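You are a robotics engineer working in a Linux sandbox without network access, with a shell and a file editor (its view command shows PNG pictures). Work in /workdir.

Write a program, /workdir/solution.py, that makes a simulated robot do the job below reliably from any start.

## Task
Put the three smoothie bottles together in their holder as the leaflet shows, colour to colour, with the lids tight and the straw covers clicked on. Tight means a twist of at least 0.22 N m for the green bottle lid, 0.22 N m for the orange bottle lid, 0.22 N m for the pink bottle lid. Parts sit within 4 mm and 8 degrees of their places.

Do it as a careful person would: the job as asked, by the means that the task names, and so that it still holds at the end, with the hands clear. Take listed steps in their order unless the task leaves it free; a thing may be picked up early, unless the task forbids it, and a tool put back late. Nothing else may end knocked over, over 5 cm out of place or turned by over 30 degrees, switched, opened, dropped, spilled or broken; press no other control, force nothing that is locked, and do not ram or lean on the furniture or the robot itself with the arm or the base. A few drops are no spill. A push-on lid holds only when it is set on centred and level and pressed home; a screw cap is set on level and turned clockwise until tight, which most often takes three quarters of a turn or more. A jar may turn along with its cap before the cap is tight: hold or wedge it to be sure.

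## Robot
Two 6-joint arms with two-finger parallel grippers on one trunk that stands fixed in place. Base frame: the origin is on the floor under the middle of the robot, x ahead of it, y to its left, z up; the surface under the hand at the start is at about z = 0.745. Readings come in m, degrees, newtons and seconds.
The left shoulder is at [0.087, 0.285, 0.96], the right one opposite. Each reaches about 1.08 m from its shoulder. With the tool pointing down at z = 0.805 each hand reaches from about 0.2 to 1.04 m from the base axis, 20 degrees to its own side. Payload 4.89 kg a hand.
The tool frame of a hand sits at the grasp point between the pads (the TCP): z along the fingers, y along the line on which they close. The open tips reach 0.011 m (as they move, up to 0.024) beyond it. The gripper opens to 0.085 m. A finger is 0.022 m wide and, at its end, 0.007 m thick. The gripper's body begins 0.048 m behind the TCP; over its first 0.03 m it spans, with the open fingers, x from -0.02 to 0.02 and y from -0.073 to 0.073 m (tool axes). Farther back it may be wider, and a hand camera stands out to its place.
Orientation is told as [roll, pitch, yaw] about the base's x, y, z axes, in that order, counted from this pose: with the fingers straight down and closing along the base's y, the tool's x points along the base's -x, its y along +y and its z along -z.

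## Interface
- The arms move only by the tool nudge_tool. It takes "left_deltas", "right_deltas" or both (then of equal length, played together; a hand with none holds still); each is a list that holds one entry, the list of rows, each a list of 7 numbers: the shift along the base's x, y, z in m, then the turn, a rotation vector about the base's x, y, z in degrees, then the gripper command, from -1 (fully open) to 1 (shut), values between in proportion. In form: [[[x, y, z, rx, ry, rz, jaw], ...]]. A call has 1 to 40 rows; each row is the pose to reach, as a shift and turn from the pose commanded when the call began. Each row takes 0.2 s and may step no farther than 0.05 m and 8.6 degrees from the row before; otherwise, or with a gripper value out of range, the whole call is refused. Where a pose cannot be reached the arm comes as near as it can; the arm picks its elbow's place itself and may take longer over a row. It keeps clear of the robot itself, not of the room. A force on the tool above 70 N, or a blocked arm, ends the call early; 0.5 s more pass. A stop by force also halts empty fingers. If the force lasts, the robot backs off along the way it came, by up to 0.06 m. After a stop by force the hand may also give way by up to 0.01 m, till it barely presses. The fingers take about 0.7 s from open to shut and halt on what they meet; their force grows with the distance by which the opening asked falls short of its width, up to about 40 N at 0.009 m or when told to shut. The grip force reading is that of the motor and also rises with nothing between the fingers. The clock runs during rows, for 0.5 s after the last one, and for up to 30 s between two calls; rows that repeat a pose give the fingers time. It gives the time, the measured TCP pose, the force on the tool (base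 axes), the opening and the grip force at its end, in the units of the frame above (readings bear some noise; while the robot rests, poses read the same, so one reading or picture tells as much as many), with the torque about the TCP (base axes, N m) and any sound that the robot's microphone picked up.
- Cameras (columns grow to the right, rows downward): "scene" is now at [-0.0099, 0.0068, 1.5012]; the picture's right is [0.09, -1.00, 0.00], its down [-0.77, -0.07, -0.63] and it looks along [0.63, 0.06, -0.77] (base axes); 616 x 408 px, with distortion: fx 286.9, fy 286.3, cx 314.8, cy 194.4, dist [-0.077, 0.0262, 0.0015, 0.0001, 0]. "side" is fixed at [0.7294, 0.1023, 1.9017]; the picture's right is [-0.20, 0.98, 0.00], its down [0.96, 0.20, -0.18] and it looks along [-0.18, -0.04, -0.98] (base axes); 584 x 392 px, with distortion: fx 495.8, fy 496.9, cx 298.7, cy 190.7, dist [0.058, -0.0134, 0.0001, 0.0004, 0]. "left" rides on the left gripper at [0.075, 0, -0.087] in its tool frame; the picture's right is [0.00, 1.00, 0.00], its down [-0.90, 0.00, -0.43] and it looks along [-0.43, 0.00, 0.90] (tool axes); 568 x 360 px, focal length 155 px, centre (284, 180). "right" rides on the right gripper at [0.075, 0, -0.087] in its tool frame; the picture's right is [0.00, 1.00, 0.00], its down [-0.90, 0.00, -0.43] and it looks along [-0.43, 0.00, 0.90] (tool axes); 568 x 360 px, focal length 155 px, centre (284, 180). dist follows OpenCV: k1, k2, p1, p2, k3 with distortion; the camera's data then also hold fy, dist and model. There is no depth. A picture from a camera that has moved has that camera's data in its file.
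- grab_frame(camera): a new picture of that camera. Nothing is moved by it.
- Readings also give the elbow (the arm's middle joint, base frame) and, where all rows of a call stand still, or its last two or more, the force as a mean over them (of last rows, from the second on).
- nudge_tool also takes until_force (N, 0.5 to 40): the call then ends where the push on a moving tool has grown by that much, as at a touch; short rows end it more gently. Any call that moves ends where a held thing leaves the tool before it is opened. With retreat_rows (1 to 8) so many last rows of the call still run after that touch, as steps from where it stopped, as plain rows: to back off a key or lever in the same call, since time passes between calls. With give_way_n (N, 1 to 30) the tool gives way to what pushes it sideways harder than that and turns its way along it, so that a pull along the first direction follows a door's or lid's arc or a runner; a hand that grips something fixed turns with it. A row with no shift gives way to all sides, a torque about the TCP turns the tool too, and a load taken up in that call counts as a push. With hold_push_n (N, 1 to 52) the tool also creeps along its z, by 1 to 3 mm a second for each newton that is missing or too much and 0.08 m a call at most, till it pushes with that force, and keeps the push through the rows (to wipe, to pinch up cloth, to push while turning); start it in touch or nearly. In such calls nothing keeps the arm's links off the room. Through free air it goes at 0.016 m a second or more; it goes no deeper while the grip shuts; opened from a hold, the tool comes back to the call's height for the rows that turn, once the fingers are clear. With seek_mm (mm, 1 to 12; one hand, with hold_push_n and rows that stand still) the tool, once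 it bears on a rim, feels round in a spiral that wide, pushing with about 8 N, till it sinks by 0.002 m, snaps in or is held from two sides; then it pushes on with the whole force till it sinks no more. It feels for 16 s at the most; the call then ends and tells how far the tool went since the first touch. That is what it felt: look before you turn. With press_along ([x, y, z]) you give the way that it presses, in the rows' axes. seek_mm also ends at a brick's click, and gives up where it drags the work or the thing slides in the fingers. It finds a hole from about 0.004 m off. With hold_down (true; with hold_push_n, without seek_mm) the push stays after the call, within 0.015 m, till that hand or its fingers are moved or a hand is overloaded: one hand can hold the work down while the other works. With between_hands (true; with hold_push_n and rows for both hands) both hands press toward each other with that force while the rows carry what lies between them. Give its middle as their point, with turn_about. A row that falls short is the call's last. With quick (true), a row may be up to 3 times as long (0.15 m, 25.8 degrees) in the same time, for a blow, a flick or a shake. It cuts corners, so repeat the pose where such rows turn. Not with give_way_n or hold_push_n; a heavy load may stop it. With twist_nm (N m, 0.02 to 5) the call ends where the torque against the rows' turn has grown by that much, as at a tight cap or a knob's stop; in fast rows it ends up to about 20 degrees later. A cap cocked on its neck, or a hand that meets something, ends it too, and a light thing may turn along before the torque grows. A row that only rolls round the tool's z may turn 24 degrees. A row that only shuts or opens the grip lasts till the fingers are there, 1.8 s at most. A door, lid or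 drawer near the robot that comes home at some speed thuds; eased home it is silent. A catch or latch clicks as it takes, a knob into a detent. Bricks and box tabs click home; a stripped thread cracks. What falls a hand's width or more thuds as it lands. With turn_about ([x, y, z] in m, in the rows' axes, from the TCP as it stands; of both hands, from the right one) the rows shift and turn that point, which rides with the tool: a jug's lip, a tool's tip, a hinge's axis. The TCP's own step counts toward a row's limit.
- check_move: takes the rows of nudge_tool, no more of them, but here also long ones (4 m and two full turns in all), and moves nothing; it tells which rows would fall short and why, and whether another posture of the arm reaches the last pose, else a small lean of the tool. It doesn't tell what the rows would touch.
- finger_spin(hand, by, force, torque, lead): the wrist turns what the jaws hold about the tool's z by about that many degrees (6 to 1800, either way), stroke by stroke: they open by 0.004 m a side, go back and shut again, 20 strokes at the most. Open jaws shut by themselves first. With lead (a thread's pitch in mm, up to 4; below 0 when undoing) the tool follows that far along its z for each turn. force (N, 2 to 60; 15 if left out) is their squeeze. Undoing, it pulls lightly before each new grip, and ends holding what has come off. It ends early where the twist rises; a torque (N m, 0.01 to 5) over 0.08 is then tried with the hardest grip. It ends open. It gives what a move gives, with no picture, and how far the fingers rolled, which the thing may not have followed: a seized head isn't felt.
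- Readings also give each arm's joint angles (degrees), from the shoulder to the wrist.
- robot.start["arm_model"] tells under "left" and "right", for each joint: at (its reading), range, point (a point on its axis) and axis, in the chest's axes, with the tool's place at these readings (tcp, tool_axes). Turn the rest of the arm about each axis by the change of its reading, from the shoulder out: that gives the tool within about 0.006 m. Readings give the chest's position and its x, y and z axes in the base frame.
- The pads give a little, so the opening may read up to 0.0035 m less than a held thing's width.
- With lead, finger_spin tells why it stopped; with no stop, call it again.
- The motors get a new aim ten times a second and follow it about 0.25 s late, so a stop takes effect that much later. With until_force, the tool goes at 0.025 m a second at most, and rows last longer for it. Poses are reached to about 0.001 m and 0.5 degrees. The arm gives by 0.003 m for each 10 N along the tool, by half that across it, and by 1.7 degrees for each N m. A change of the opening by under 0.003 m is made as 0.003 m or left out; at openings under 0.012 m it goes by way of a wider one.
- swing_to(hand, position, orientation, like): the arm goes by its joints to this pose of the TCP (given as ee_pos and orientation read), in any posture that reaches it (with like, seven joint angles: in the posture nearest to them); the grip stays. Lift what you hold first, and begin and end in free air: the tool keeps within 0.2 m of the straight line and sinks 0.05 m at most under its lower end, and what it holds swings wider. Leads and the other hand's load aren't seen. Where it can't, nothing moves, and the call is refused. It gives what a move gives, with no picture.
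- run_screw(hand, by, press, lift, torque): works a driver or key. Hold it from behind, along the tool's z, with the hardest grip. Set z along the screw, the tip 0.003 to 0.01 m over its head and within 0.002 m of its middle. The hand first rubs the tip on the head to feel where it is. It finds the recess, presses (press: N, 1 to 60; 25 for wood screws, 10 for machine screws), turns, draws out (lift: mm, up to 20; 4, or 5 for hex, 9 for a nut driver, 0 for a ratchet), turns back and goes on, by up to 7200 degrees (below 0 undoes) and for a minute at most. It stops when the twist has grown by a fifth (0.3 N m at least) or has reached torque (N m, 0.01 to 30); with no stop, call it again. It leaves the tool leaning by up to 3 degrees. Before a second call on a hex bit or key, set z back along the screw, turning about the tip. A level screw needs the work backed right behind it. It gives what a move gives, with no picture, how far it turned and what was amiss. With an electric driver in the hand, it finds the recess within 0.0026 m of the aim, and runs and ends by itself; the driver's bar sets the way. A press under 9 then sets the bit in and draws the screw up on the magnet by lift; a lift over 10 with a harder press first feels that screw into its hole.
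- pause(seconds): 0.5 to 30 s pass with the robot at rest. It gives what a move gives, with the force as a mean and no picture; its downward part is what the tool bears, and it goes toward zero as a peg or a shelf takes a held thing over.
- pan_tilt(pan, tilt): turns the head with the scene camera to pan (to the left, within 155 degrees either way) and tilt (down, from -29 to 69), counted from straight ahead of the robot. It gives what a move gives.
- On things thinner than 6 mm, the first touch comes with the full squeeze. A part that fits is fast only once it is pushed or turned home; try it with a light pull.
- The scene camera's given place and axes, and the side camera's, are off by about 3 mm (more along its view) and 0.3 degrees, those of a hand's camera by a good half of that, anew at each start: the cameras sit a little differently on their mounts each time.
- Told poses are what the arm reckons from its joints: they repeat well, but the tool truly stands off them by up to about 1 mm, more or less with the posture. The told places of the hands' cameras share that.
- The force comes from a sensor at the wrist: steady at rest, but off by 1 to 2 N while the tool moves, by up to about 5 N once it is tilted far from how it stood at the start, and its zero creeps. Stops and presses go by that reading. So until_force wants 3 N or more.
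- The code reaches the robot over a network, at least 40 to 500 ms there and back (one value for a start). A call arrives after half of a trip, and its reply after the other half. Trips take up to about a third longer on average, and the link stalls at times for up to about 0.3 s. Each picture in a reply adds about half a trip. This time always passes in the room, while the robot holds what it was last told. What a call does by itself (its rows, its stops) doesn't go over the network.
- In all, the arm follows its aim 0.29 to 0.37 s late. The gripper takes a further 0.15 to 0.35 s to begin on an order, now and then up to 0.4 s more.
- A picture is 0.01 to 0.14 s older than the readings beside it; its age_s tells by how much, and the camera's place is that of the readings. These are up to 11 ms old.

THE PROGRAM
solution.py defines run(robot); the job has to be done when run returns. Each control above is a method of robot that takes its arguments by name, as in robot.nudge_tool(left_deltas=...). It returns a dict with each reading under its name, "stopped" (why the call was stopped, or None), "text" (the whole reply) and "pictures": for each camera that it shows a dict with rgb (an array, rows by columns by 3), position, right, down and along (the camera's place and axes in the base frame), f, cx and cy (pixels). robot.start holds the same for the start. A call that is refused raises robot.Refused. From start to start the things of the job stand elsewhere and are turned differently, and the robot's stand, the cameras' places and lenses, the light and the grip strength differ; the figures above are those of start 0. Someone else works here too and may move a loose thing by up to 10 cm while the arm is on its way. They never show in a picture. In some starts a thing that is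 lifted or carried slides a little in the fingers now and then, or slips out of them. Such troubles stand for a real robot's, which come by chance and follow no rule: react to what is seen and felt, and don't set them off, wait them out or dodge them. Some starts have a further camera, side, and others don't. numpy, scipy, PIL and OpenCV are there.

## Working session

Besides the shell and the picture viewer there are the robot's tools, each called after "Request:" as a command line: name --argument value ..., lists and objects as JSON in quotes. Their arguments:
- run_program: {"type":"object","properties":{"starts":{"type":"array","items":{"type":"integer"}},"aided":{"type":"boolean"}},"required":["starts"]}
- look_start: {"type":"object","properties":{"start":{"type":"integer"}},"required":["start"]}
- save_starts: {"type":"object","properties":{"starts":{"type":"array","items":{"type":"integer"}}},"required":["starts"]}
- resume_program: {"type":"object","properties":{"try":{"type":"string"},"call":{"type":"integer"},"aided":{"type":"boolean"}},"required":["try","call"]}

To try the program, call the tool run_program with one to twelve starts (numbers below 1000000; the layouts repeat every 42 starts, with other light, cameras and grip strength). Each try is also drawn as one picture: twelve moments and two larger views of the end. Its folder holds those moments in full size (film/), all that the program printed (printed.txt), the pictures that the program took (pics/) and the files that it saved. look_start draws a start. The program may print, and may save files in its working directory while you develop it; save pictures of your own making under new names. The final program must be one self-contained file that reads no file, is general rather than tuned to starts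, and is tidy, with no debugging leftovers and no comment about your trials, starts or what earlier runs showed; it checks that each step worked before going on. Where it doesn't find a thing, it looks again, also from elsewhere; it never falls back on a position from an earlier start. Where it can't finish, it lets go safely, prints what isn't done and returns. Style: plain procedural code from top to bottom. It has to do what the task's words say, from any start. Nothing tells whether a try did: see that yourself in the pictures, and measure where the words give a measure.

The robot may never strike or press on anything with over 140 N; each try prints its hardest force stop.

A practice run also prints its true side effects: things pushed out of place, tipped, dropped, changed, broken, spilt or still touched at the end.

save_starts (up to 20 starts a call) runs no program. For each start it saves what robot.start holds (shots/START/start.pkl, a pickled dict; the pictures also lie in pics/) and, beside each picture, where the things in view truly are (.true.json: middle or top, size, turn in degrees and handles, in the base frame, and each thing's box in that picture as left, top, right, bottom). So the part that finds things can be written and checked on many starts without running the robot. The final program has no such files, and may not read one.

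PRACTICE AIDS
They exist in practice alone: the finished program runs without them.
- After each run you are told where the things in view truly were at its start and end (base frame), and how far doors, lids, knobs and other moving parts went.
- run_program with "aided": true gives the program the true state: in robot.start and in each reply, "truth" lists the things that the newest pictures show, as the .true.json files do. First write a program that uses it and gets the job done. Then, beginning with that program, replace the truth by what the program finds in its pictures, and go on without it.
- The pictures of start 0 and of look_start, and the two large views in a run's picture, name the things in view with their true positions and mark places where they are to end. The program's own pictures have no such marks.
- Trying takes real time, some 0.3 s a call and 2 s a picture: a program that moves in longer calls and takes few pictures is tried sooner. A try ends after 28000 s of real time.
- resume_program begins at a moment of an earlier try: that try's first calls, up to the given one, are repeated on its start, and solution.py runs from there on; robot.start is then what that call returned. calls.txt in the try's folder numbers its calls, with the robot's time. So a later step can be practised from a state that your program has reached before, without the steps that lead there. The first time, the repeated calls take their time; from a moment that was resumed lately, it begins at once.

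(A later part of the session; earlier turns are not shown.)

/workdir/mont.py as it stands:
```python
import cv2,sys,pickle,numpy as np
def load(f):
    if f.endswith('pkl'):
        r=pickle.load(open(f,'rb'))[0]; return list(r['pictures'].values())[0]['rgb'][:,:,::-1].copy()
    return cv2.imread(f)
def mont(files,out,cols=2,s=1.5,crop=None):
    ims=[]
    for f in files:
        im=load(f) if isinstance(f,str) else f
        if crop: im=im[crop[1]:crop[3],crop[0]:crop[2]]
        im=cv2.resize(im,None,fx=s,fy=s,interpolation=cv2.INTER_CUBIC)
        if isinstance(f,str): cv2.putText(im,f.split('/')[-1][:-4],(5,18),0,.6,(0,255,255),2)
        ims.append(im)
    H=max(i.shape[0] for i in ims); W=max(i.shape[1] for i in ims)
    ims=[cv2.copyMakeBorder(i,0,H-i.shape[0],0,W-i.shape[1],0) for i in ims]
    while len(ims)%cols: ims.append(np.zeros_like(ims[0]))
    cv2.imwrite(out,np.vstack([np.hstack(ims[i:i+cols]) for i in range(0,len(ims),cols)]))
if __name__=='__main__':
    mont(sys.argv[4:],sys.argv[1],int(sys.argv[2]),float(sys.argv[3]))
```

```bash
cd /workdir && cat src/a_head.py src/b_arm.py
```

```text
"""Put three smoothie bottles together in their holder, in the leaflet's order.

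Bottles, strainers, lids, straws, covers. Each part is found with the hand cameras
by fitting its shape to several pictures, is stood up first if it lies, and is then
taken from above and fitted. Every step is checked by touch and by sight.
Lengths are in metres and angles in degrees, unless a comment says otherwise.
"""
import re
from functools import lru_cache
from itertools import islice, product
from types import SimpleNamespace as Record

import cv2
import numpy as np
from scipy import ndimage
from scipy.spatial.transform import Rotation

HANDS = ("left", "right")
COLOURS = ("green", "orange", "pink")
KINDS = ("bottle", "strainer", "lid", "straw", "cover")
PAINTED = ("bottle", "lid", "cover")
UP = np.array([0.0, 0.0, 1.0])
TOOL_DOWN = np.diag([-1.0, 1.0, -1.0])
FULL_OPEN = 0.085
TABLE_Z = 0.745

# Each kind of thing as rounded boxes about its middle, in mm:
# middle x, y, z, half size x, y, z, and the radius of the upright edges.
SOLIDS = {
    "bottle": [(0, 0, -12, 27, 27, 50, 8), (0, 0, 50, 22, 22, 12, 22)],
    "strainer": [(0, 0, -4, 17, 17, 11, 17), (0, 0, 11, 21, 21, 4, 21)],
    "lid": [(0, 0, -5.75, 26, 26, 12.25, 26), (0, 0, 12, 9, 9, 6, 9)],
    "straw": [(0, 0, 0, 4, 4, 84, 4)],
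    "cover": [(0, 0, 0, 13.5, 13.5, 22, 13.5)],
    "holder": [(0, 0, 0, 39, 124, 25, 0), (0, 0, 20, 31, 160, 8, 15)],
    "stand": [(0, 0, 0, 21, 83, 22.5, 0)],
    "board": [(0, 0, 0, 160, 380, 6, 0)],
    "leaflet": [(0, 0, z, 96 * (0.59 - z / 265), 210, 22, 0) for z in range(-110, 111, 44)],
    "wall": [(0, 0, 0, 1500, 50, 1500, 0)],
    "robot": [(20, 0, 780, 150, 560, 30, 0), (0, 0, 1150, 130, 130, 370, 130)],
}
HEIGHT = {"bottle": 0.124, "strainer": 0.030, "lid": 0.036, "straw": 0.168, "cover": 0.044}
WIDTH = {"bottle": 0.054, "strainer": 0.042, "lid": 0.052, "straw": 0.008, "cover": 0.027}
POCKETS = dict(zip(COLOURS, np.array([(0, 0.085, 0), (0, 0, 0), (0, -0.085, 0)])))
# How high over the table the middle of each part is when it is home, and the faces that it is aimed at.
SEAT = {"bottle": 0.079, "strainer": 0.134, "lid": 0.1475, "straw": 0.105, "cover": 0.176,
        "holder": 0.037, "pocket": 0.062, "neck": 0.141, "flange": 0.149, "straw end": 0.177}
STRAW_PLACES = np.array([(0, y, 0.0615) for y in (0.055, 0, -0.055)])
CAMERA = np.array([0.075, 0.0, -0.087])

# The arms: first pivot, link lengths and the wrist's offset from the arm's plane.
PIVOT = {"left": np.array([0.06, 0.42, 0.96]), "right": np.array([0.06, -0.42, 0.96])}
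SIDE = {"left": 1, "right": -1}
UPPER_ARM, FOREARM, WRIST_OFFSET, WRIST_LINK, TOOL_LENGTH = 0.425, 0.392, 0.134, 0.100, 0.242

RANDOM = np.random.default_rng(0)

state = Record()


class Setback(Exception):
    """A step did not work out."""


# ---------------------------------------------------------------- geometry

def unit(v):
    return v / np.maximum(np.linalg.norm(v, axis=-1, keepdims=True), 1e-12)


def turn(axis, angle):
    return Rotation.from_rotvec(np.asarray(axis, float) * angle, degrees=True).as_matrix()


def turn_vector(R):
    return Rotation.from_matrix(R).as_rotvec(degrees=True)


def angle_between(a, b):
    return float(np.degrees(np.arctan2(np.linalg.norm(np.cross(a, b)), a @ b)))


def level(angle):
    """The level direction with this heading."""
    return np.array([np.cos(np.radians(angle)), np.sin(np.radians(angle)), 0.0])


def heading(v):
    return float(np.degrees(np.arctan2(v[1], v[0])))


def frame(z, y):
    """Axes with the given z and with y as near as can be to the given one."""
    z = unit(z)
    x = unit(np.cross(y, z))
    return np.column_stack([x, np.cross(z, x), z])


def tool_down(yaw):
    return turn(UP, yaw) @ TOOL_DOWN


def at_height(p, z):
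    return np.array([p[0], p[1], z])


def thing(kind, p, R=np.eye(3), colour=None):
    """A thing at a pose. A part that has been fitted gets the colour of its pocket as its home."""
    boxes = np.array(SOLIDS.get(kind, ())) / 1000
    return Record(kind=kind, colour=colour, p=np.array(p, float), R=R, boxes=boxes, home=None, put_off=0)


def moved(t, p, R):
    return Record(**{**vars(t), "p": p, "R": R})


def tilt(t):
    return angle_between(t.R[:, 2], UP)


def distance_to(t, points):
    """Signed distance of points from the surface of a thing."""
    local = (points - t.p) @ t.R
    nearest = np.inf
    for box in t.boxes:
        q = np.abs(local - box[:3]) - box[3:6]
        x, y, z = q[..., 0] + box[6], q[..., 1] + box[6], q[..., 2]
        r = np.hypot(np.maximum(x, 0), np.maximum(y, 0)) + np.minimum(np.maximum(x, y), 0) - box[6]
        d = np.hypot(np.maximum(r, 0), np.maximum(z, 0)) + np.minimum(np.maximum(r, z), 0)
        nearest = np.minimum(nearest, d)
    return nearest


def surface_points(t):
    """Points on the upright faces of a part, in its own axes."""
    points = []
    for box in t.boxes:
        ring = cross_section(box[3], box[6], 16)
        for z in np.linspace(-box[5], box[5], int(box[5] / 0.006) + 2):
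            points.append(np.column_stack([ring, np.full(len(ring), z)]) + box[:3])
    return np.concatenate(points)


def cross_section(half, corner, count):
    """Points round a square with rounded corners, which is a circle if corner equals half."""
    a = np.arange(count) * 2 * np.pi / count
    ray = np.column_stack([np.cos(a), np.sin(a)])
    big, small = np.abs(ray).max(1), np.abs(ray).min(1)
    flat = half - corner
    along = flat * (big + small)
    on_corner = along + np.sqrt(np.maximum(along ** 2 - 2 * flat ** 2 + corner ** 2, 0))
    return ray * np.where(half * small / big <= flat, half / big, on_corner)[:, None]


def highest_z(t):
    return float((surface_points(t) @ t.R[2]).max() + t.p[2])


# ---------------------------------------------------------------- the arms and the room round them

def tip_reach(opening):
    """How far the finger tips stand beyond the TCP."""
    return np.sqrt(0.057 ** 2 - (opening / 2 - 0.004) ** 2) - 0.033


def block(xs, ys, zs, radius):
    return np.array([(x, y, z, radius) for x in xs for y in ys for z in zs])


def chain(a, b, count, radius):
    """Spheres from a to b; both may hold many points."""
    s = np.linspace(0, 1, count)[:, None]
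    middles = np.asarray(a)[..., None, :] * (1 - s) + np.asarray(b)[..., None, :] * s
    return np.concatenate([middles, np.full(middles.shape[:-1] + (1,), radius)], -1)


def hand_spheres(opening):
    """The gripper with its camera as spheres (x, y, z, radius) in the tool frame."""
    h, tip = opening / 2, tip_reach(opening)
    finger = [block((-0.011, 0, 0.011), (h, h + 0.007), (tip, tip - 0.007), 0),
              block((-0.011, 0, 0.011), (h, h + 0.012), tip - np.array([0.015, 0.025, 0.036]), 0)]
    for x in (-0.006, 0.006):
        finger.append(chain((x, h + 0.018, tip - 0.050), (x, 0.056, tip - 0.100), 5, 0.013))
        finger.append(chain((x, h + 0.011, tip - 0.050), (x, 0.020, -0.085), 4, 0.011))
    finger = np.concatenate(finger)
    return np.concatenate([
        finger, finger * (1, -1, 1, 1),
        block((-0.010, 0.010), (-0.014, 0, 0.014), (-0.059,), 0.011),
        chain((0, 0, -0.105), (0, 0, -0.205), 6, 0.040),
        block((0.055, 0.070, 0.084), (-0.012, 0.012), (-0.087, -0.108), 0.015),
        block((-0.043,), (-0.012, 0.012), (-0.085, -0.100, -0.116), 0.015)])


def wrist_axes(hand, p, z):
    """The wrist's middle, the arm's forward and sideways directions, and the wrist link's."""
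    wrist = p - TOOL_LENGTH * z
    d = wrist - PIVOT[hand]
    span = np.maximum(np.hypot(d[..., 0], d[..., 1]), WRIST_OFFSET)
    a = np.arctan2(d[..., 1], d[..., 0]) + SIDE[hand] * np.arcsin(WRIST_OFFSET / span)
    ahead = np.stack([np.cos(a), np.sin(a), 0 * a], -1)
    across = np.cross(UP, ahead)
    return wrist, ahead, across, unit(np.cross(z, across))


def wrist_roll(hand, p, R):
    """The last joint's angle, counted clockwise as seen from behind the tool."""
    link = wrist_axes(hand, p, R[..., 2])[3]
    return np.degrees(np.arctan2((link * R[..., 1]).sum(-1), -(link * R[..., 0]).sum(-1)))


def rolled_frame(hand, p, z, roll):
    """The tool's axes for a given direction of the fingers and angle of the last joint."""
    link = wrist_axes(hand, p, z)[3]
    a = np.radians(roll)[..., None]
    x = -(link * np.cos(a) + np.cross(z, link) * np.sin(a))
    return np.stack([x, np.cross(z, x), z], -1)


def arm_spheres(hand, p, R):
    """For each tool pose: wrist and forearm as spheres, the rest of the arm, and whether it gets there easily."""
    wrist, ahead, across, link = wrist_axes(hand, p, R[..., 2])
    knuckle = wrist - WRIST_LINK * link
    d = knuckle - PIVOT[hand]
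    out, rise = (d * ahead).sum(-1), d[..., 2]
    cosine = (out ** 2 + rise ** 2 - UPPER_ARM ** 2 - FOREARM ** 2) / (2 * UPPER_ARM * FOREARM)
    bend = np.arccos(np.clip(cosine, -1, 1))
    lean = np.arctan2(out, rise) - np.arctan2(FOREARM * np.sin(bend), UPPER_ARM + FOREARM * np.cos(bend))
    elbow = PIVOT[hand] + UPPER_ARM * (np.sin(lean)[..., None] * ahead + np.cos(lean)[..., None] * UP)
    pivot, outward = PIVOT[hand] + 0 * elbow, SIDE[hand] * across
    flex = np.degrees(lean + bend + np.arctan2(link[..., 2], (link * ahead).sum(-1)))
    easy = ((bend > np.radians(20)) & (bend < np.radians(157)) & (flex > -20) & (flex < 250)
            & (out > 0.07) & (np.abs((R[..., 2] * across).sum(-1)) < 0.9)
            & (np.abs(wrist_roll(hand, p, R)) < 171))
    lower = [chain(wrist, wrist - 0.02 * R[..., 2], 2, 0.055),
             chain(wrist, knuckle - 0.02 * link, 4, 0.055),
             chain(knuckle, knuckle + 0.147 * outward, 4, 0.055),
             chain(knuckle + 0.127 * outward, elbow, 7, 0.058)]
    upper = [chain(pivot - 0.16 * UP, pivot + 0.02 * UP, 5, 0.065),
             chain(pivot, pivot - 0.16 * outward, 4, 0.062),
             chain(pivot - 0.138 * outward, elbow - 0.138 * outward, 11, 0.058)]
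    return np.concatenate(lower, -2), np.concatenate(upper, -2), easy


def sphere_gap(a, b):
    between = np.linalg.norm(a[..., None, :3] - b[..., None, :, :3], axis=-1)
    return (between - a[..., None, 3] - b[..., None, :, 3]).min()


def robot_gap(hand, gripper, lower, upper):
    """How much farther than it has to a moving arm stays from its own shoulder and from the other arm."""
    other = other_hand(hand)
    q, Q = state.aim[other]
    idle = np.concatenate([*arm_spheres(other, q, Q)[:2], chain(q, q - 0.2 * Q[:, 2], 4, 0.1)])
    gap = 0.05
    for spheres, others in ((gripper, upper), (np.concatenate([gripper, lower], 1), idle)):
        if sphere_gap(spheres[:, ::8], others) < 0.25:
            gap = min(gap, sphere_gap(spheres, others) - state.caution)
    return gap


def clearance(hand, path, opening, load=None, skip=()):
    """The least gap between the room and the arm with its load, along a path of tool poses."""
    p, R = path
    lower, upper, easy = arm_spheres(hand, p, R)
    if not easy.all():
        return -1.0
    own = hand_spheres(opening)
    if load is not None:
        points = surface_points(load) @ load.R.T + load.p
        own = np.concatenate([own, np.column_stack([points, np.zeros(len(points))])])
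    placed = np.dstack([own[:, :3] @ R.swapaxes(1, 2) + p[:, None], np.tile(own[:, 3], (len(p), 1))])
    spheres = np.concatenate([placed, lower], 1).reshape(-1, 4)
    middles, radii = spheres[:, :3], spheres[:, 3]
    gap = min(0.05, (middles[:, 2] - radii).min() - TABLE_Z)
    for t in state.things:
        if gap < -0.002:
            return gap
        if any(t is other for other in skip):
            continue
        extent = np.abs(t.R) @ (np.abs(t.boxes[:, :3]) + t.boxes[:, 3:6]).max(0) + gap
        near = middles[:, 2] - radii < t.p[2] + extent[2]
        for axis in (0, 1):
            near &= np.abs(middles[:, axis] - t.p[axis]) - radii < extent[axis]
        if near.any():
            gap = min(gap, (distance_to(t, middles[near]) - radii[near]).min())
    return min(gap, robot_gap(hand, placed[:, own[:, 3] > 0.012], lower, upper))


def single(p, R):
    return p[None], R[None]


def stretch(hand, start, end, step=0.04):
    """Tool poses along a straight line, in steps that one row may take; the start is left out."""
    (p0, R0), (p1, R1) = start, end
    roll0, roll1 = wrist_roll(hand, p0, R0), wrist_roll(hand, p1, R1)
    count = max(1, int(np.ceil(np.linalg.norm(p1 - p0) / step)))
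    while True:
        s = np.linspace(0, 1, count + 1)[:, None]
        p = p0 + s * (p1 - p0)
        R = rolled_frame(hand, p, unit(R0[:, 2] + s * (R1[:, 2] - R0[:, 2])), roll0 + s[:, 0] * (roll1 - roll0))
        widest = np.linalg.norm(turn_vector(R[1:] @ R[:-1].swapaxes(1, 2)), axis=1).max()
        if widest <= 8.0 or count > 200:
            return p[1:], R[1:]
        count = max(count + 1, int(count * widest / 8.0))


def through(hand, poses, step=0.04):
    """The path through several poses, dwelling on each so that no corner is cut."""
    ps, Rs = [], []
    for start, end in zip(poses, poses[1:]):
        if np.linalg.norm(end[0] - start[0]) > 1e-6 or not np.allclose(end[1], start[1]):
            p, R = stretch(hand, start, end, step)
            ps += [p, p[-1:]]
            Rs += [R, R[-1:]]
    return (np.concatenate(ps), np.concatenate(Rs)) if ps else single(*poses[-1])


def route(hand, start, end, opening, load=None, skip=()):
    """Poses that lead from start to end clear of everything: straight, or else up and over."""
    ends = [clearance(hand, single(*pose), opening, load, skip) for pose in (start, end)]
    if ends[1] < 0:
        return None

    def clear(a, b, wanted):
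        return clearance(hand, stretch(hand, a, b, 0.015), opening, load, skip) >= wanted

    ample = 0.018 if load is None else 0.04 if load.kind == "bottle" else 0.028
    if np.linalg.norm(end[0] - start[0]) < 0.25 and clear(start, end, 0.018):
        return [start, end]
    middle = np.array([0.45, (start[0][1] + end[0][1]) / 2, 0])
    inward = unit((PIVOT[hand] - start[0]) * (1, 1, 0))
    for wanted, way_up, detour in product((ample, 0.65 * ample), (UP, UP + 0.7 * inward), (False, True)):
        for z in np.arange(min(start[0][2], end[0][2]), 1.19, 0.025):
            above = [(p + max(z - p[2], 0) * way, R) for (p, R), way in ((start, way_up), (end, UP))]
            if detour:
                roll = (wrist_roll(hand, *start) + wrist_roll(hand, *end)) / 2
                above.insert(1, (at_height(middle, z), rolled_frame(hand, middle, -UP, roll)))
            if (all(clear(a, b, wanted) for a, b in zip(above, above[1:]))
                    and (ends[0] < 0 or clear(start, above[0], min(ends[0], 0.006) - 0.003))
                    and clear(above[-1], end, min(ends[1], 0.006) - 0.003)):
                return [start, *above, end]
    return None


# ---------------------------------------------------------------- moving

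def other_hand(hand):
    return HANDS[1 - HANDS.index(hand)]


def reading(hand, name):
    return state.reply[f"{hand}_{name}"]


def tool_pose(hand):
    R = Rotation.from_euler("xyz", reading(hand, "orientation"), degrees=True).as_matrix()
    return np.array(reading(hand, "ee_pos")), R @ TOOL_DOWN


def send(hand, rows, **options):
    """One call of nudge_tool; rows hold the shift and the turn. Tells whether it was stopped."""
    jaw = float(np.clip(1 - 2 * state.jaw[hand] / FULL_OPEN, -1, 1))
    rows = [[*map(float, row), jaw] for row in rows]
    try:
        state.reply = state.robot.nudge_tool(**{f"{hand}_deltas": [rows]}, **options)
    except state.robot.Refused as refusal:
        raise Setback(f"a move was refused: {refusal}")
    state.clicked |= any(line.startswith("heard") and ("snap" in line or "click" in line)
                         for line in state.reply["text"].splitlines())
    return bool(state.reply["stopped"])


def back_out(hand, p, R):
    """If the arm would not take one of these poses, go some way back from there and be more careful."""
    short = re.search(r"out of reach.*?row (\d+)", state.reply["text"])
    if short:
        q, Q = tool_pose(hand)
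        send(hand, np.column_stack([p - q, turn_vector(R @ Q.T)])[:int(short[1])][::-1][:8])
        state.caution = min(state.caution + 0.01, 0.05)
    state.aim[hand] = tool_pose(hand)


def follow(hand, path, **options):
    """Run along a path of tool poses. Tells whether the arm was stopped on the way."""
    p, R = path
    while len(p):
        p0, R0 = state.aim[hand]
        turns = turn_vector(R @ R0.T)
        steps = np.linalg.norm(np.diff(turns, axis=0), axis=1)
        count = min(40, 1 + int(np.argmax(np.append(steps > 8.5, True))))
        stopped = send(hand, np.column_stack([p - p0, turns])[:count], **options)
        q, Q = tool_pose(hand)
        miss, twist = q - p[count - 1], turn_vector(Q @ R[count - 1].T)
        if stopped:
            state.aim[hand] = q, Q
            return True
        if np.linalg.norm(miss) > 0.004 or np.linalg.norm(twist) > 3:
            back_out(hand, np.concatenate([[p0], p]), np.concatenate([[R0], R]))
            raise Setback(f"the {hand} arm fell short of a pose")
        state.aim[hand] = p[count - 1] + 0.3 * miss, turn(twist, 0.3) @ R[count - 1]
        p, R = p[count:], R[count:]
    return False


def go_straight(hand, p, R=None, step=0.04, **options):
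    end = p, state.aim[hand][1] if R is None else R
    return follow(hand, through(hand, [state.aim[hand], end], step), **options)


def way_to(hand, p, R):
    load = state.load[hand]
    return route(hand, state.aim[hand], (p, R), load.width if load else state.jaw[hand], load)


def travel(hand, p, R):
    """Go to a pose through free air, with whatever the hand holds."""
    poses = way_to(hand, p, R)
    if poses is None:
        raise Setback(f"the {hand} arm has no free way")
    if follow(hand, through(hand, poses)):
        state.lost = True
        raise Setback(f"the {hand} arm was stopped on its way")


def rise(hand, height, way=UP):
    """Go straight up. This also takes out any strain that a touch has left in the arm."""
    steps = np.linspace(0, height, int(height / 0.04) + 2)[1:]
    stopped = send(hand, [(*(step * way), 0, 0, 0) for step in (*steps, height)])
    state.aim[hand] = tool_pose(hand)
    if stopped:
        raise Setback(f"the {hand} hand was stopped while it rose")


def set_jaws(hand, opening):
    state.jaw[hand] = opening
    send(hand, [np.zeros(6)])


def park(hand):
    """Take an arm out of the other's way."""
    spot = np.array([0.42, SIDE[hand] * 0.52, 1.10])
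    if np.linalg.norm(state.aim[hand][0] - spot) > 0.02:
        roll = np.clip(wrist_roll(hand, *state.aim[hand]), -90, 90)
        travel(hand, spot, rolled_frame(hand, spot, -UP, roll))


def wake(robot):
    state.robot, state.reply = robot, robot.start
    state.aim = {hand: tool_pose(hand) for hand in HANDS}
    state.jaw = {hand: FULL_OPEN for hand in HANDS}
    state.load = {hand: None for hand in HANDS}
    state.camera_shift = {hand: np.zeros(3) for hand in HANDS}
    state.table = (0.4, -0.6), (0.9, 0.6)
    state.wood = {hand: np.array([0.35, 0.45]) for hand in HANDS}
    state.things, state.doubted, state.searches, state.strictness = [], [], 0, 1.0
    state.lost = state.clicked = state.pulled = False
    state.caution = 0.025
```

```bash
cd /workdir && cat src/d_look.py; cat src/dev_pull.py src/dev_release.py src/dev_log.py build.py
```

```text
# ---------------------------------------------------------------- looking round

# The share of its outlines that a thing has to show, to count as seen.
SHOWING = {"bottle": 0.22, "strainer": 0.33, "lid": 0.50, "straw": 0.40, "cover": 0.40,
           "holder": 0.20, "pocket": 0.30, "neck": 0.35, "flange": 0.45, "straw end": 0.45}
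# The face that a seated part shows from above.
FACE = {"bottle": "neck", "strainer": "flange", "lid": "lid", "straw": "straw end", "cover": "cover"}


def take_view(hand):
    picture = state.robot.grab_frame(camera=hand)["pictures"][hand]
    return make_view(hand, picture, tool_pose(hand), reading(hand, "opening"))


def plainness(fit):
    """Above 1 if a fit counts as seen. Less is asked of it after each setback."""
    against_lid = fit.kind == "cover" and fit.p[2] > TABLE_Z + SEAT["lid"]
    return fit.share / (SHOWING[fit.kind] * state.strictness * (0.7 if against_lid else 1))


def loose(kind=None, colour=None):
    """The known parts that are not yet fitted."""
    return [t for t in state.things if t.kind in HEIGHT and not t.home and kind in (None, t.kind)
            and (colour is None or t.colour in (None, colour))]


def fitted(kind, colour):
    return any(t.kind == kind and t.home == colour for t in state.things)


def seated(kind, colour):
    """A part, or one of its faces, as it sits when it is home."""
    place = state.holder.p + state.holder.R @ POCKETS[colour]
    return thing(kind, at_height(place, TABLE_Z + SEAT[kind]), state.holder.R, colour if kind in PAINTED else None)


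def top_face(colour):
    return next((FACE[kind] for kind in ("lid", "strainer", "bottle") if fitted(kind, colour)), "pocket")


def forget(t):
    state.things = [other for other in state.things if other is not t]


def doubt(t):
    """Forget a part, and be wary of seeing it at that place again."""
    forget(t)
    state.doubted.append(t)


def can_be(t):
    """Whether a part would neither be inside of another thing nor float. Only a straw goes into the stand."""
    points = surface_points(t) @ t.R.T + t.p
    core = t.p + 0.7 * (points - t.p)
    others = [other for other in state.things if other is not state.board
              and not (t.kind == "straw" and other is state.stand)]
    low = points[points[:, 2] < points[:, 2].min() + 0.02]
    support = min((low[:, 2] - TABLE_Z).min(), *(distance_to(other, low).min() for other in state.things))
    return support < 0.015 and all(distance_to(other, core).min() > -0.0045 for other in others)


def believed(fit):
    """A fitted pose, put straight and on the table where it nearly is so."""
    if tilt(fit) < (3 if fit.kind == "straw" else 8):
        fit = moved(fit, fit.p, frame(UP, fit.R[:, 1]))
    elif fit.kind == "straw" and abs(tilt(fit) - 90) < 3.5:
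        fit = moved(fit, fit.p, frame(level(heading(fit.R[:, 2])), fit.R[:, 1]))
    resting = rested(fit)
    return resting if -0.006 < resting.p[2] - fit.p[2] < 0.008 else fit


def look_from_above(hand, p, yaw):
    """A view from high up, in a list that is empty if the arm can't get there."""
    pose = at_height(p, TABLE_Z + 0.355), tool_down(yaw)
    if not way_to(hand, *pose):
        return []
    travel(hand, *pose)
    return [take_view(hand)]


def overview(yaw, shift):
    """Views of the whole table from both hands."""
    views = []
    for hand in HANDS:
        park(other_hand(hand))
        for x, y in ((0, 0.40), (0.17, 0.40), (0.17, 0.12), (0, 0.12)):
            p = state.board.p + (x - 0.045, SIDE[hand] * (y + shift), 0)
            views += look_from_above(hand, np.minimum(p, (0.75, 1, 1)), yaw)
    if len(views) < 3:
        raise Setback("the table can't be looked over")
    return views


def find_holder():
    """Find the holder, and with it the table and the board that it stands on."""
    state.things = [thing("robot", (0, 0, 0))]
    park("right")
    guess = thing("holder", (0.55, 0, TABLE_Z + SEAT["holder"]), colour=("pocket",) * 3)
    views = []
    for x, y in ((0.62, 0.10), (0.48, 0.0), (0.70, 0.25), (0.55, -0.15)):
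        views += look_from_above("left", (x, y), 0)
        holder = find_holder_near(guess, views, 0.25, 12)
        if plainness(holder) > 2:
            break
    else:
        raise Setback("the holder is not to be seen")
    x, y = holder.p[:2]
    state.holder = holder
    state.board = thing("board", (x + 0.045, y, TABLE_Z + 0.006))
    state.table = (x - 0.17, y - 0.78), (x + 0.62, y + 0.78)
    state.things += [holder, state.board, thing("wall", (x, y - 0.88, 1)),
                     thing("wall", (x + 0.70, y, 1), turn(UP, 90))]


def find_furniture(views):
    """Find the leaflet and the stand with its straws, both behind the holder."""
    behind = at_height(state.holder.p, TABLE_Z)
    state.leaflet = find_flat(thing("leaflet", behind + (0.35, 0, 0.1325)), views, (0.08, 0.2, 0), 10, 0.02)
    stand = thing("stand", behind + (0.145, 0, 0.0345))
    stand = find_flat(stand, best_views(stand.p, views, 4), (0.04, 0.04, 0), 2, 0.004)
    state.stand = stand
    state.things += [state.leaflet, stand]
    state.things += [thing("straw", stand.p + stand.R @ place) for place in STRAW_PLACES]


def missing():
    """The parts whose places are not known, each as kind and colour."""
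    wanted = [(kind, colour if kind in PAINTED else None) for kind in HEIGHT for colour in COLOURS]
    for t in state.things + list(state.load.values()):
        if t and (t.kind, t.colour) in wanted:
            wanted.remove((t.kind, t.colour))
    return wanted


def find_parts(views, wanted, doubted=(), search=candidates):
    """Add the wanted parts that the views show, the plainest first, but none at a doubted place."""
    fits = [believed(fit) for kind, colour in dict.fromkeys(wanted)
            for fit in (straw_candidates(views) if kind == "straw" else search(kind, colour, views))]
    for fit in sorted(fits, key=lambda fit: fit.merit / 100 if fit.kind == "straw" else plainness(fit), reverse=True):
        taken = any(t.kind == fit.kind and np.linalg.norm(t.p - fit.p) < 0.02 for t in (*doubted, *state.things))
        if (fit.kind, fit.colour) in wanted and plainness(fit) > 0.95 and not taken and can_be(fit):
            note("found", fit.kind, fit.colour, fit.p.round(3), round(tilt(fit)), round(fit.share, 2), search.__name__)
            state.things.append(fit)
            wanted.remove((fit.kind, fit.colour))


def keep_track(views, parts):
    """Correct the poses of parts that these views show, and find those that have been moved."""
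    gone = []
    for t in parts:
        near = [view for view in best_views(t.p, views, 4) if in_sight(t, t.p, view.p)]
        if t.kind != "straw" and len(near) >= 3:
            fit = believed(refine(t, [*unhidden(t, near)], 0.004, 6, 8))
            if plainness(fit) > 0.95:
                t.p, t.R = fit.p, fit.R
            elif plainness(fit) < 0.5:
                note("gone", t.kind, t.colour, t.p.round(3), round(fit.share, 2))
                forget(t)
                gone.append((t.kind, t.colour))
    find_parts(views, gone)


def place_holder(p, R):
    """Give the holder a new pose, and take all that is fitted along with it."""
    state.holder.p, state.holder.R = p, R
    for t in state.things:
        if t.home:
            t.p, t.R = seated(t.kind, t.home).p, R


def follow_holder(views, widely):
    """Find the holder anew. Tells whether it was seen."""
    holder = state.holder
    holder.colour = tuple(map(top_face, COLOURS))
    fit = refine(holder, views, (0.004, 0.004, 0), (0, 0, 2))
    if widely and plainness(fit) < 1.5:
        fit = max(fit, find_holder_near(holder, views, 0.12, 40), key=plainness)
    note("holder", ((fit.p - holder.p) * 1000).round(1), round(heading(fit.R[:, 0]), 1), round(fit.share, 2))
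    if plainness(fit) < 1:
        return False
    place_holder(fit.p, fit.R)
    return True


def in_sight(t, point, camera):
    ray = chain(point, camera, 30, 0)[3:, :3]
    return all(distance_to(other, ray).min() > 0.002 for other in state.things
               if other is not t and other.kind != "straw")


def view_pose(hand, t, point, azimuth, slopes):
    """The nearest free pose from which the camera sees a point from about this side."""
    lowest = TABLE_Z + (0.2 if ("straw", None) in missing() else 0.17 if loose("bottle") else 0)
    for slope, height, side in product(slopes, (0.16, 0.20, 0.24, 0.29, 0.35), azimuth + np.array([0, -20, 20])):
        camera = point + height * (UP + slope * level(side))
        R = turn(level(side + 90), max(np.degrees(np.arctan(slope)) - 29, 0)) @ tool_down(side + 180)
        p = camera - R @ CAMERA
        if p[2] > lowest and clearance(hand, single(p, R), FULL_OPEN) >= 0.02 and in_sight(t, point, camera):
            return p, R
    return None


def views_round(hand, t):
    """Close views of a part from all round, or from the near side if it is far off. At least two, or none."""
    point = t.p + t.R[:, 2] * (0.07 if t.kind == "straw" and not fallen_straw(t) else 0)
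    first = heading(t.R[:, 2]) if tilt(t) > 45 else 45
    poses = [*filter(None, (view_pose(hand, t, point, first + a, (0.55, 0.25)) for a in (0, 90, 180, 270)))]
    if len(poses) < 2:
        first = heading(PIVOT[hand] - point)
        poses = [*filter(None, (view_pose(hand, t, point, first + a, (0.55, 1.2)) for a in (-55, 0, 55)))]
    poses.sort(key=lambda pose: wrist_roll(hand, *pose), reverse=bool(wrist_roll(hand, *state.aim[hand]) > 0))
    views = []
    for pose in poses if len(poses) >= 2 else ():
        if way_to(hand, *pose):
            travel(hand, *pose)
            views.append(take_view(hand))
    return views if len(views) >= 2 else []


def study(hand, t):
    """Measure a loose part from all round, and its neighbours with it. Tells whether this hand could."""
    views = views_round(hand, t)
    if not views:
        return False
    if t.kind == "straw" and tilt(t) < 1:
        seen = refine(t, views, (0.004, 0.004, 0.002), 1.5)
    elif t.kind == "straw":
        seen = find_straw_near(t, [*unhidden(t, views)])
    else:
        seen = find_near(t.kind, t.colour, t.p + MARK[t.kind] * t.R[:, 2], [*unhidden(t, views)], 0.006, [t])
    fit = believed(seen)
    note("studied", t.kind, t.colour, hand, len(views), fit.p.round(4), round(tilt(fit)), round(fit.share, 2), "dz", round((seen.p[2] - fit.p[2]) * 1000, 1))
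    others = [other for other in loose() if other is not t and np.linalg.norm(other.p - t.p) < 0.25]
    if plainness(fit) < 0.9:
        doubt(t)
        keep_track(views, others)
        find_parts(views, [(t.kind, t.colour)], [t])
        raise Setback(f"the {t.kind} is not where it was")
    if t.kind != "straw" and len(views) == 4 and tilt(fit) < 1:
        state.camera_shift[hand][2] += 0.6 * (seen.p[2] - fit.p[2])  # a standing part shows the camera's true height
    t.p, t.R = fit.p, fit.R
    keep_track(views, others)
    return True


def overhead_pose(hand, point, R):
    """The lowest free pose with the camera straight over a point."""
    load = state.load[hand]
    for height in np.arange(0.13, 0.38, 0.01):
        p = point + height * UP - R @ CAMERA
        if clearance(hand, single(p, R), load.width if load else FULL_OPEN, load) >= 0.03:
            return p, R
    raise Setback(f"the {hand} hand can't look from above")


def calibrate(hand):
    """Find where the hand's camera truly sits, from two opposite views of the holder's middle pocket."""
    park(other_hand(hand))
    seen = []
    for yaw in (-90, 90):
        travel(hand, *overhead_pose(hand, state.holder.p + 0.12 * UP, tool_down(yaw)))
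        view = take_view(hand)
        if not follow_holder([view], True):
            raise Setback("the holder is not to be seen")
        seen.append(refine(seated("pocket", COLOURS[1]), [view], (0.002, 0.002, 0), (0, 0, 1)).p)
    shift = view.tool[1].T @ (seen[0] - seen[1]) / 2
    if np.linalg.norm(shift) > 0.007:
        raise Setback("the holder did not keep still")
    state.camera_shift[hand] += shift
    note('calibrated', hand, (shift * 1000).round(1), np.mean(seen, 0).round(4))
_make_room=make_room
def make_room(kind):
    y=[t['centre'][1] for t in state.robot.start['truth'] if t['name']=='green smoothie bottle']
    again=any(abs(a-b)<.0015 for a in y for b in (-.12,.088,-.057,.209))
    h=int(abs(state.robot.start['right_ee_pos'][1])*1e4)%4
    if not again and h<3 and kind==('strainer','lid','cover')[h]:
        note('FORCED PULL',kind); state.pulled=True; attempt(pull_holder)
    _make_room(kind)
_follow=follow; _R=Record(rng=None,count={})
import sys as _sys
def follow(hand,path,**k):
    load=state.load[hand]
    if _R.rng is None: _R.rng=np.random.default_rng(int(abs(state.robot.start['left_ee_pos'][1])*1e5)+SEED)
    if load and _sys._getframe(1).f_code.co_name=='travel' and _R.count.get(load.kind,0)<LIMIT[load.kind] and _R.rng.random()<CHANCE[load.kind]:
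        _R.count[load.kind]=_R.count.get(load.kind,0)+1
        n=_R.rng.integers(1,len(path[0])+1) if _R.rng.random()<.6 else len(path[0])
        if _follow(hand,(path[0][:n],path[1][:n])): return True
        note('RELEASE',load.kind,held_thing(hand).p.round(3),round(tilt(held_thing(hand))))
        set_jaws(hand,load.width+.012); set_jaws(hand,0)
        return True
    return _follow(hand,path,**k)
SEED=1
LIMIT=dict(bottle=0,strainer=0,lid=0,straw=2,cover=1)
CHANCE=dict(bottle=0,strainer=0,lid=0,straw=.3,cover=.2)
import pickle, time, traceback
_LOG=[]; _out=[]; _calls=[0]
def note(*a):
    _out.append('%4d %6.1f '%(_calls[0],state.reply['t'])+' '.join(map(str,a)))
class _Robot:
    def __init__(s,r): s.r=r; s.start=r.start; s.Refused=r.Refused
    def __getattr__(s,n):
        def call(**k):
            _calls[0]+=1
            r=getattr(s.r,n)(**k)
            extra=[l for l in r['text'].split('\n') if not l.startswith(('left_','right_','t:','chest','head','left joints','right joints')) and 'changed by as much' not in l] if n!='grab_frame' else []
            if extra: note('  text',extra)
            if n=='grab_frame':
                h=k['camera']; c=r['pictures'][h]
                if h in HANDS: _LOG.append(dict(call=_calls[0],tag=[f.name for f in traceback.extract_stack()[-6:-1]],hand=h,pose=tool_pose(h),opening=reading(h,'opening'),truth=r.get('truth'),load=state.load[h],shift=state.camera_shift[h].copy(),cam={k:v for k,v in c.items() if k!='rgb'},png=cv2.imencode('.png',c['rgb'])[1]))
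            return r
        return call
_STATES={}; _attempt=attempt
def attempt(step,*a):
    _STATES[_calls[0]]=pickle.dumps({k:v for k,v in vars(state).items() if k not in('robot','reply')})
    note('>',step.__name__,*[x for x in a if isinstance(x,str)])
    return _attempt(step,*a)
_run=run
def run(robot):
    try: _run(_Robot(robot))
    except Exception: _out.append(traceback.format_exc())
    finally:
        open('log.txt','w').write('\n'.join(_out)+'\n')
        pickle.dump((_LOG,state.things),open('views.pkl','wb'))
        pickle.dump(_STATES,open('states.pkl','wb'))
        print('fitted',sum(bool(t.home) for t in state.things),'setbacks',sum('SETBACK' in l for l in _out),'CRASH' if 'Traceback' in _out[-1] else '','cpu %d'%time.process_time())
import sys,re
# usage: build.py [dev files] -> solution.py ; without dev_log the note() lines are left out
names=['a_head','b_arm','c_sight','d_look','e_work']+[n for n in sys.argv[1:] if n.startswith('dev')]
text='\n\n\n'.join(open(f'src/{n}.py').read().strip('\n') for n in names)+'\n'
if 'dev_log' not in names:
    text=re.sub(r'^ *note\(.*\n','',text,flags=re.M)
open('solution.py','w').write(text)
compile(text,'solution.py','exec')
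```

```bash
cd /workdir && grep -v '  text' runs/025_start143/log.txt | sed -n 1,110p | cut -c1-200
```

```text
   0    0.0 > survey
  20   31.6 found bottle pink [0.716 0.264 0.775] 87 0.5 candidates
  20   31.6 found cover pink [ 0.649 -0.25   0.759] 89 0.75 candidates
  20   31.6 found cover green [ 0.396 -0.35   0.771] 89 0.75 candidates
  20   31.6 found bottle green [0.512 0.169 0.819] 0 0.4 candidates
  20   31.6 found strainer None [0.554 0.276 0.772] 0 0.58 candidates
  20   31.6 found strainer None [0.462 0.399 0.772] 0 0.56 candidates
  20   31.6 found bottle orange [0.403 0.306 0.819] 0 0.37 candidates
  20   31.6 found strainer None [0.276 0.361 0.766] 22 0.48 candidates
  20   31.6 found lid green [ 0.569 -0.354  0.775] 0 0.73 candidates
  20   31.6 found lid pink [ 0.46  -0.216  0.775] 0 0.69 candidates
  20   31.6 found lid orange [ 0.297 -0.112  0.775] 0 0.54 candidates
  20   31.6 found cover orange [ 0.316 -0.036  0.771] 89 0.38 candidates
  20   31.6 > calibrate right
  22   65.3 holder [-0.7 -1.2  0. ] -0.4 0.47
  25   72.2 holder [ 1.8 -0.6  0. ] -0.6 0.54
  25   72.2 calibrated right [-0.2  0.7  0. ] [0.4107 0.0197 0.807 ]
  25   72.2 > calibrate left
  28   82.1 holder [-1.   3.3  0. ] -0.4 0.6
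  30   88.1 holder [ 0.4 -3.   0. ] -0.7 0.59
  30   88.1 calibrated left [-1.2  0.1 -0. ] [0.4106 0.0207 0.807 ]
  30   88.1 > advance bottle green
  38  104.0 studied bottle green left 4 [0.5131 0.1708 0.819 ] 0 0.42 dz 3.4
  40  107.5 before grasp bottle [-0.7  0.2  0. ] 0.42 lean 0 0.07
  43  114.6 gripped bottle 0.0541 39.1 [0.1, -0.1, 0.1]
  47  121.9 in hand bottle 0.1 0.4 0.53
  47  121.9 holder [-0.4  1.6  0. ] -0.2 0.55
  47  121.9 aim bottle [0.4109 0.1056 0.807 ] 0.97 [0.1 1.4 0. ] 1.6
  49  123.7 in hand bottle 0.4 0.6 0.37
  51  130.0 lowered bottle (0, 0) True 0.1 [0.2, -0.2, 0.9]
  55  134.8 at seat neck 1 [1.6 0.9 0. ] 0.0 0.63
  55  134.8 > advance bottle orange
  63  151.2 studied bottle orange left 4 [0.405  0.3066 0.819 ] 0 0.42 dz 1.9
  65  154.3 before grasp bottle [ 0.6 -0.2  0. ] 0.54 lean 0 0.07
  68  161.7 gripped bottle 0.0543 38.8 [0.2, 0.0, 0.5]
  72  168.4 in hand bottle 1.6 2.1 0.36
  72  168.4 holder [ 0.2 -0.3  0. ] -0.7 0.31
  72  168.4 aim bottle [0.4109 0.0208 0.807 ] 0.93 [ 1.5 -0.   0. ] 0.9
  74  170.2 in hand bottle 1.2 2.1 0.4
  78  175.8 lowered bottle (0, 0) True 49.2 [0.3, 0.0, 0.9]
  83  182.4 lowered bottle (1.5, 0) True 49.2 [-0.1, -0.7, 0.1]
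  87  189.7 lowered bottle (-1.5, 0) True 13.0 [0.3, -0.5, -1.0]
  92  196.2 lowered bottle (0, 1.4) True 49.2 [-0.1, -0.1, 0.4]
  95  200.4 lowered bottle (0, -1.4) True 46.3 [-0.1, -2.6, -0.1]
  98  204.5 lowered bottle (3, 0) True 49.3 [0.0, -0.5, 0.4]
 103  212.8 lowered bottle (-3, 0) True 16.6 [0.1, 0.2, -1.6]
 106  216.8 lowered bottle (1.5, 1.5) True 49.4 [-0.1, -0.6, 0.3]
 110  223.8 lowered bottle (-1.5, -1.5) True 17.3 [0.1, -0.3, -2.4]
 113  227.6 lowered bottle (1.5, -1.5) True 49.2 [-0.2, -0.1, 0.7]
 116  231.8 lowered bottle (-1.5, 1.5) True 46.8 [-0.7, -0.3, -0.6]
 120  237.0 lowered bottle (4.5, 0) True 49.5 [0.0, -0.2, 0.4]
 125  245.1 lowered bottle (-4.5, 0) True 22.1 [-0.7, 0.1, -1.3]
 130  251.6 lowered bottle (0, 2.8) True 49.2 [-2.3, -0.3, 1.0]
 135  258.0 lowered bottle (0, -2.8) True 49.0 [0.9, -0.3, 0.7]
 140  264.3 lowered bottle (6.5, 0) True 49.7 [0.2, -0.6, 0.6]
 143  268.3 lowered bottle (-6.5, 0) True 48.6 [-0.3, 1.1, 1.0]
 144  269.6 SETBACK advance bottle orange the bottle does not go in | None
 144  269.6 > advance bottle orange
 147  279.6 set down 7.3
 158  299.9 studied bottle orange left 4 [0.3918 0.3014 0.819 ] 0 0.45 dz 0.5
 160  304.4 before grasp bottle [0.4 0.  0. ] 0.55 lean 0 0.07
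 163  311.6 gripped bottle 0.0543 39.1 [0.1, 0.0, 0.9]
 167  318.1 in hand bottle 0.2 0.8 0.47
 167  318.1 holder [-0.3 -0.4  0. ] -0.3 0.36
 167  318.1 aim bottle [0.41   0.0198 0.807 ] 0.91 [ 0.4 -0.8  0. ] 1.6
 169  319.9 in hand bottle 0.1 0.9 0.47
 171  326.4 lowered bottle (0, 0) True 0.3 [-0.4, 0.0, 0.5]
 175  331.2 at seat neck 1 [ 0.6 -0.4  0. ] 0.0 0.59
 175  331.2 > advance bottle pink
 183  347.8 studied bottle pink left 4 [0.7157 0.2646 0.7733] 91 0.49 dz -0.5
 185  352.8 before grasp bottle [3.8 6.3 0. ] 0.02 lean 2 0.07
 185  352.8 SETBACK advance bottle pink the bottle has moved | None
 185  352.8 > advance bottle pink
 194  370.5 studied bottle pink left 4 [0.7198 0.2637 0.7781] 86 0.15 dz -7.2
 194  370.5 found bottle pink [0.766 0.284 0.772] 90 0.49 candidates
 194  370.5 SETBACK advance bottle pink the bottle is not where it was | None
 194  370.5 > advance bottle pink
 202  388.2 studied bottle pink left 4 [0.7657 0.2833 0.7727] 90 0.49 dz 0.0
 204  393.3 before grasp bottle [ 1.1 -0.2  0. ] 0.63 lean 3 0.07
 207  400.1 gripped bottle 0.0549 39.9 [-0.1, 0.4, 0.5]
 211  413.5 set down 0.4
 214  417.9 > advance bottle pink
 222  433.9 studied bottle pink left 4 [0.5937 0.4604 0.7727] 90 0.46 dz -0.3
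 224  438.6 before grasp bottle [ 0.1 -0.4  0. ] 0.46 lean 30 0.07
 227  446.3 gripped bottle 0.0549 38.7 [-1.7, 0.1, 1.1]
 231  456.6 set down 1.5
 234  461.4 > advance bottle pink
 242  476.1 studied bottle pink left 4 [0.5953 0.4623 0.807 ] 0 0.45 dz 0.7
 244  479.4 before grasp bottle [-0.   0.2  0. ] 0.53 lean 0 0.07
 247  486.7 gripped bottle 0.0541 39.6 [-0.3, -0.2, 0.0]
 251  493.6 in hand bottle 0.1 0.3 0.41
 251  493.6 holder [ 1.8 -0.7  0. ] -0.3 0.23
 251  493.6 aim bottle [ 0.4108 -0.0649  0.807 ] 0.98 [ 1.9 -0.   0. ] 1.9
 253  496.7 in hand bottle 0.1 0.6 0.39
 257  505.6 lowered bottle (0, 0) True -0.2 [-0.6, 0.0, 0.8]
 261  510.2 at seat neck 1 [-0.1 -1.2  0. ] 0.0 0.54
 261  510.2 > advance strainer green
 269  527.7 studied strainer None left 4 [0.5537 0.2775 0.772 ] 0 0.67 dz 0.1
 271  530.3 before grasp strainer [0.2 0.2 0. ] 0.68 lean 0 0.058
 274  537.0 gripped strainer 0.0424 39.2 [-0.5, 0.2, 0.5]
 278  542.7 in hand strainer 0.6 0.8 0.67
 278  542.7 holder [-0.3  0.7  0. ] 0.1 0.41
 278  542.7 aim strainer [0.4107 0.1057 0.886 ] 0.75 [-0.8  1.2  0. ] 0.4
 280  545.0 in hand strainer 1.1 0.1 0.61
 284  552.5 lowered strainer (0, 0) True 2.9 [0.2, 0.1, 1.0]
 288  556.9 at seat flange 1 [-0.9  0.6  0. ] 0.0 0.93
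 288  556.9 > advance strainer orange
 296  575.4 studied strainer None left 4 [0.2783 0.363  0.7656] 24 0.62 dz -0.6
 298  581.4 before grasp strainer [-0.7 -0.1  0. ] 0.65 lean 21 0.058
 301  587.9 gripped strainer 0.0424 39.2 [0.0, 0.0, -0.1]
```

```bash
cd /workdir && cat t7.py t46.py; grep -n "SETBACK\|FORCED\|pull_holder" runs/025_start1{36,39,40,43}/log.txt | cut -c1-220
```

```text
# t7.py run call0 call1 : montage of views with truth
from sv import *
import sys
from mont import mont
L,things=run_views(sys.argv[1]); a,b=map(int,sys.argv[2:4]); key=sys.argv[4] if len(sys.argv)>4 else None
ims=[]
for l in L:
    if a<=l['call']<=b:
        v=rv(l); im=v.rgb[:,:,::-1].copy()
        if l['load'] is not None:
            t=l['load']; p,R=l['pose']; im=draw(v,[moved(t,p+R@t.p,R@t.R)])
        cv2.putText(im,f"{l['call']} {l['tag'][-2]}",(5,15),0,.5,(255,255,255),1); ims.append(im)
        if key and l['truth']:
            p,R=l['pose']
            print(l['call'],l['tag'][-2],[(np.round(t['centre'],3).tolist(),t['tilt'],(R.T@(t['centre']-p)*1000).round(0).tolist() if l['load'] is not None else '') for t in l['truth'] if key in t['name']])
mont(ims,'v/a.png',3,.85)
from sv import *
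import sys
L,things=run_views(sys.argv[1]); a,b=map(int,sys.argv[2:4])
last={}
for l in L:
    if a<=l['call']<=b and l['truth']:
        ch=[]
        for i,t in enumerate(l['truth']):
            n=t['name']; c=np.array(t['centre'] if 'centre' in t else t.get('top'))
            if 'steel' in n or 'insert' in n: continue
            if n in last and np.linalg.norm(c-last[n][0])>.002: ch.append((n[:22],last[n][1],((c-last[n][0])*1000).round().tolist()))
            last[n]=c,l['call']
        print(l['call'],l['hand'],l['pose'][0].round(3),ch)
print(list(last))
runs/025_start136/log.txt:54: 115  241.0 SETBACK advance strainer green the strainer has moved | None
runs/025_start136/log.txt:58: 123  253.3 SETBACK advance strainer green the strainer is not where it was | None
runs/025_start136/log.txt:186: 460  875.9 SETBACK advance straw green the left arm was stopped on its way | None
runs/025_start136/log.txt:208: 534 1007.5 SETBACK advance straw pink the right arm was stopped on its way | None
runs/025_start136/log.txt:223: 588 1114.3 FORCED PULL cover
runs/025_start136/log.txt:224: 588 1114.3 > pull_holder
runs/025_start136/log.txt:227: 598 1135.7 SETBACK pull_holder the left arm fell short of a pose | None
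runs/025_start136/log.txt:241: 639 1213.7 SETBACK advance cover green the right arm was stopped on its way | None
runs/025_start136/log.txt:247: 666 1258.9 SETBACK advance cover green a cover is not to be found | None
runs/025_start136/log.txt:252: 692 1306.5 SETBACK advance cover green a cover is not to be found | None
runs/025_start136/log.txt:303: 871 1638.0 SETBACK advance cover green the cover has moved | None
runs/025_start139/log.txt:59: 127  251.3 SETBACK advance strainer green the strainer has slid in the fingers | None
runs/025_start139/log.txt:107: 275  506.0 SETBACK advance lid green the right arm was stopped on its way | stopped in row 7 (right hand): the held thing left the tool; the commanded pose is now the measured one
runs/025_start139/log.txt:195: 518  952.5 SETBACK advance straw orange the right arm was stopped on its way | None
runs/025_start139/log.txt:206: 562 1045.8 SETBACK advance straw orange the right arm was stopped on its way | None
runs/025_start139/log.txt:219: 623 1181.7 SETBACK advance straw orange there is no room to take the straw | None
runs/025_start139/log.txt:225: 659 1275.1 SETBACK advance straw pink there is no room to take the straw | None
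runs/025_start139/log.txt:231: 695 1368.1 SETBACK advance straw pink there is no room to take the straw | None
runs/025_start139/log.txt:237: 731 1459.1 SETBACK advance straw pink there is no room to take the straw | None
runs/025_start139/log.txt:243: 767 1553.8 SETBACK advance straw orange there is no room to take the straw | None
runs/025_start139/log.txt:249: 803 1644.7 SETBACK advance straw orange there is no room to take the straw | None
runs/025_start139/log.txt:255: 839 1736.0 SETBACK advance straw orange there is no room to take the straw | None
runs/025_start139/log.txt:262: 872 1817.5 SETBACK advance straw pink the fingers did not get the straw | None
runs/025_start139/log.txt:271: 901 1869.3 > pull_holder
runs/025_start139/log.txt:274: 910 1885.9 SETBACK pull_holder the right arm fell short of a pose | None
runs/025_start139/log.txt:303:1022 2106.9 SETBACK advance straw orange the straw does not go in | None
runs/025_start139/log.txt:308:1037 2137.7 SETBACK advance straw orange the straw is not where it was | None
runs/025_start139/log.txt:313:1052 2165.2 SETBACK advance straw orange the fingers did not get the straw | None
runs/025_start139/log.txt:327:1094 2239.6 SETBACK advance cover green the right arm was stopped on its way | None
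runs/025_start140/log.txt:180: 457 1032.7 SETBACK advance straw orange the right arm was stopped on its way | None
runs/025_start140/log.txt:195: 503 1134.5 SETBACK advance straw orange the right arm was stopped on its way | None
runs/025_start140/log.txt:218: 586 1321.6 FORCED PULL cover
runs/025_start140/log.txt:219: 586 1321.6 > pull_holder
runs/025_start140/log.txt:222: 595 1340.9 SETBACK pull_holder the right arm fell short of a pose | None
runs/025_start140/log.txt:234: 634 1426.2 SETBACK advance cover green the right arm was stopped on its way | None
runs/025_start140/log.txt:266: 744 1671.1 SETBACK advance cover orange the cover has slid in the fingers | None
runs/025_start143/log.txt:57: 144  269.6 SETBACK advance bottle orange the bottle does not go in | None
runs/025_start143/log.txt:72: 185  352.8 SETBACK advance bottle pink the bottle has moved | None
runs/025_start143/log.txt:76: 194  370.5 SETBACK advance bottle pink the bottle is not where it was | None
runs/025_start143/log.txt:132: 360  692.2 FORCED PULL lid
runs/025_start143/log.txt:133: 360  692.2 > pull_holder
runs/025_start143/log.txt:200: 522 1015.2 SETBACK advance straw green the left arm was stopped on its way | None
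runs/025_start143/log.txt:213: 567 1112.1 SETBACK advance straw green the left arm was stopped on its way | None
runs/025_start143/log.txt:262: 737 1451.3 SETBACK advance straw pink the straw does not go in | None
runs/025_start143/log.txt:283: 807 1593.6 SETBACK advance cover green the right arm was stopped on its way | None
runs/025_start143/log.txt:295: 851 1675.3 SETBACK advance cover green the right arm was stopped on its way | stopped in row 14 (right hand): the held thing left the tool; the commanded pose is now the measured one
```

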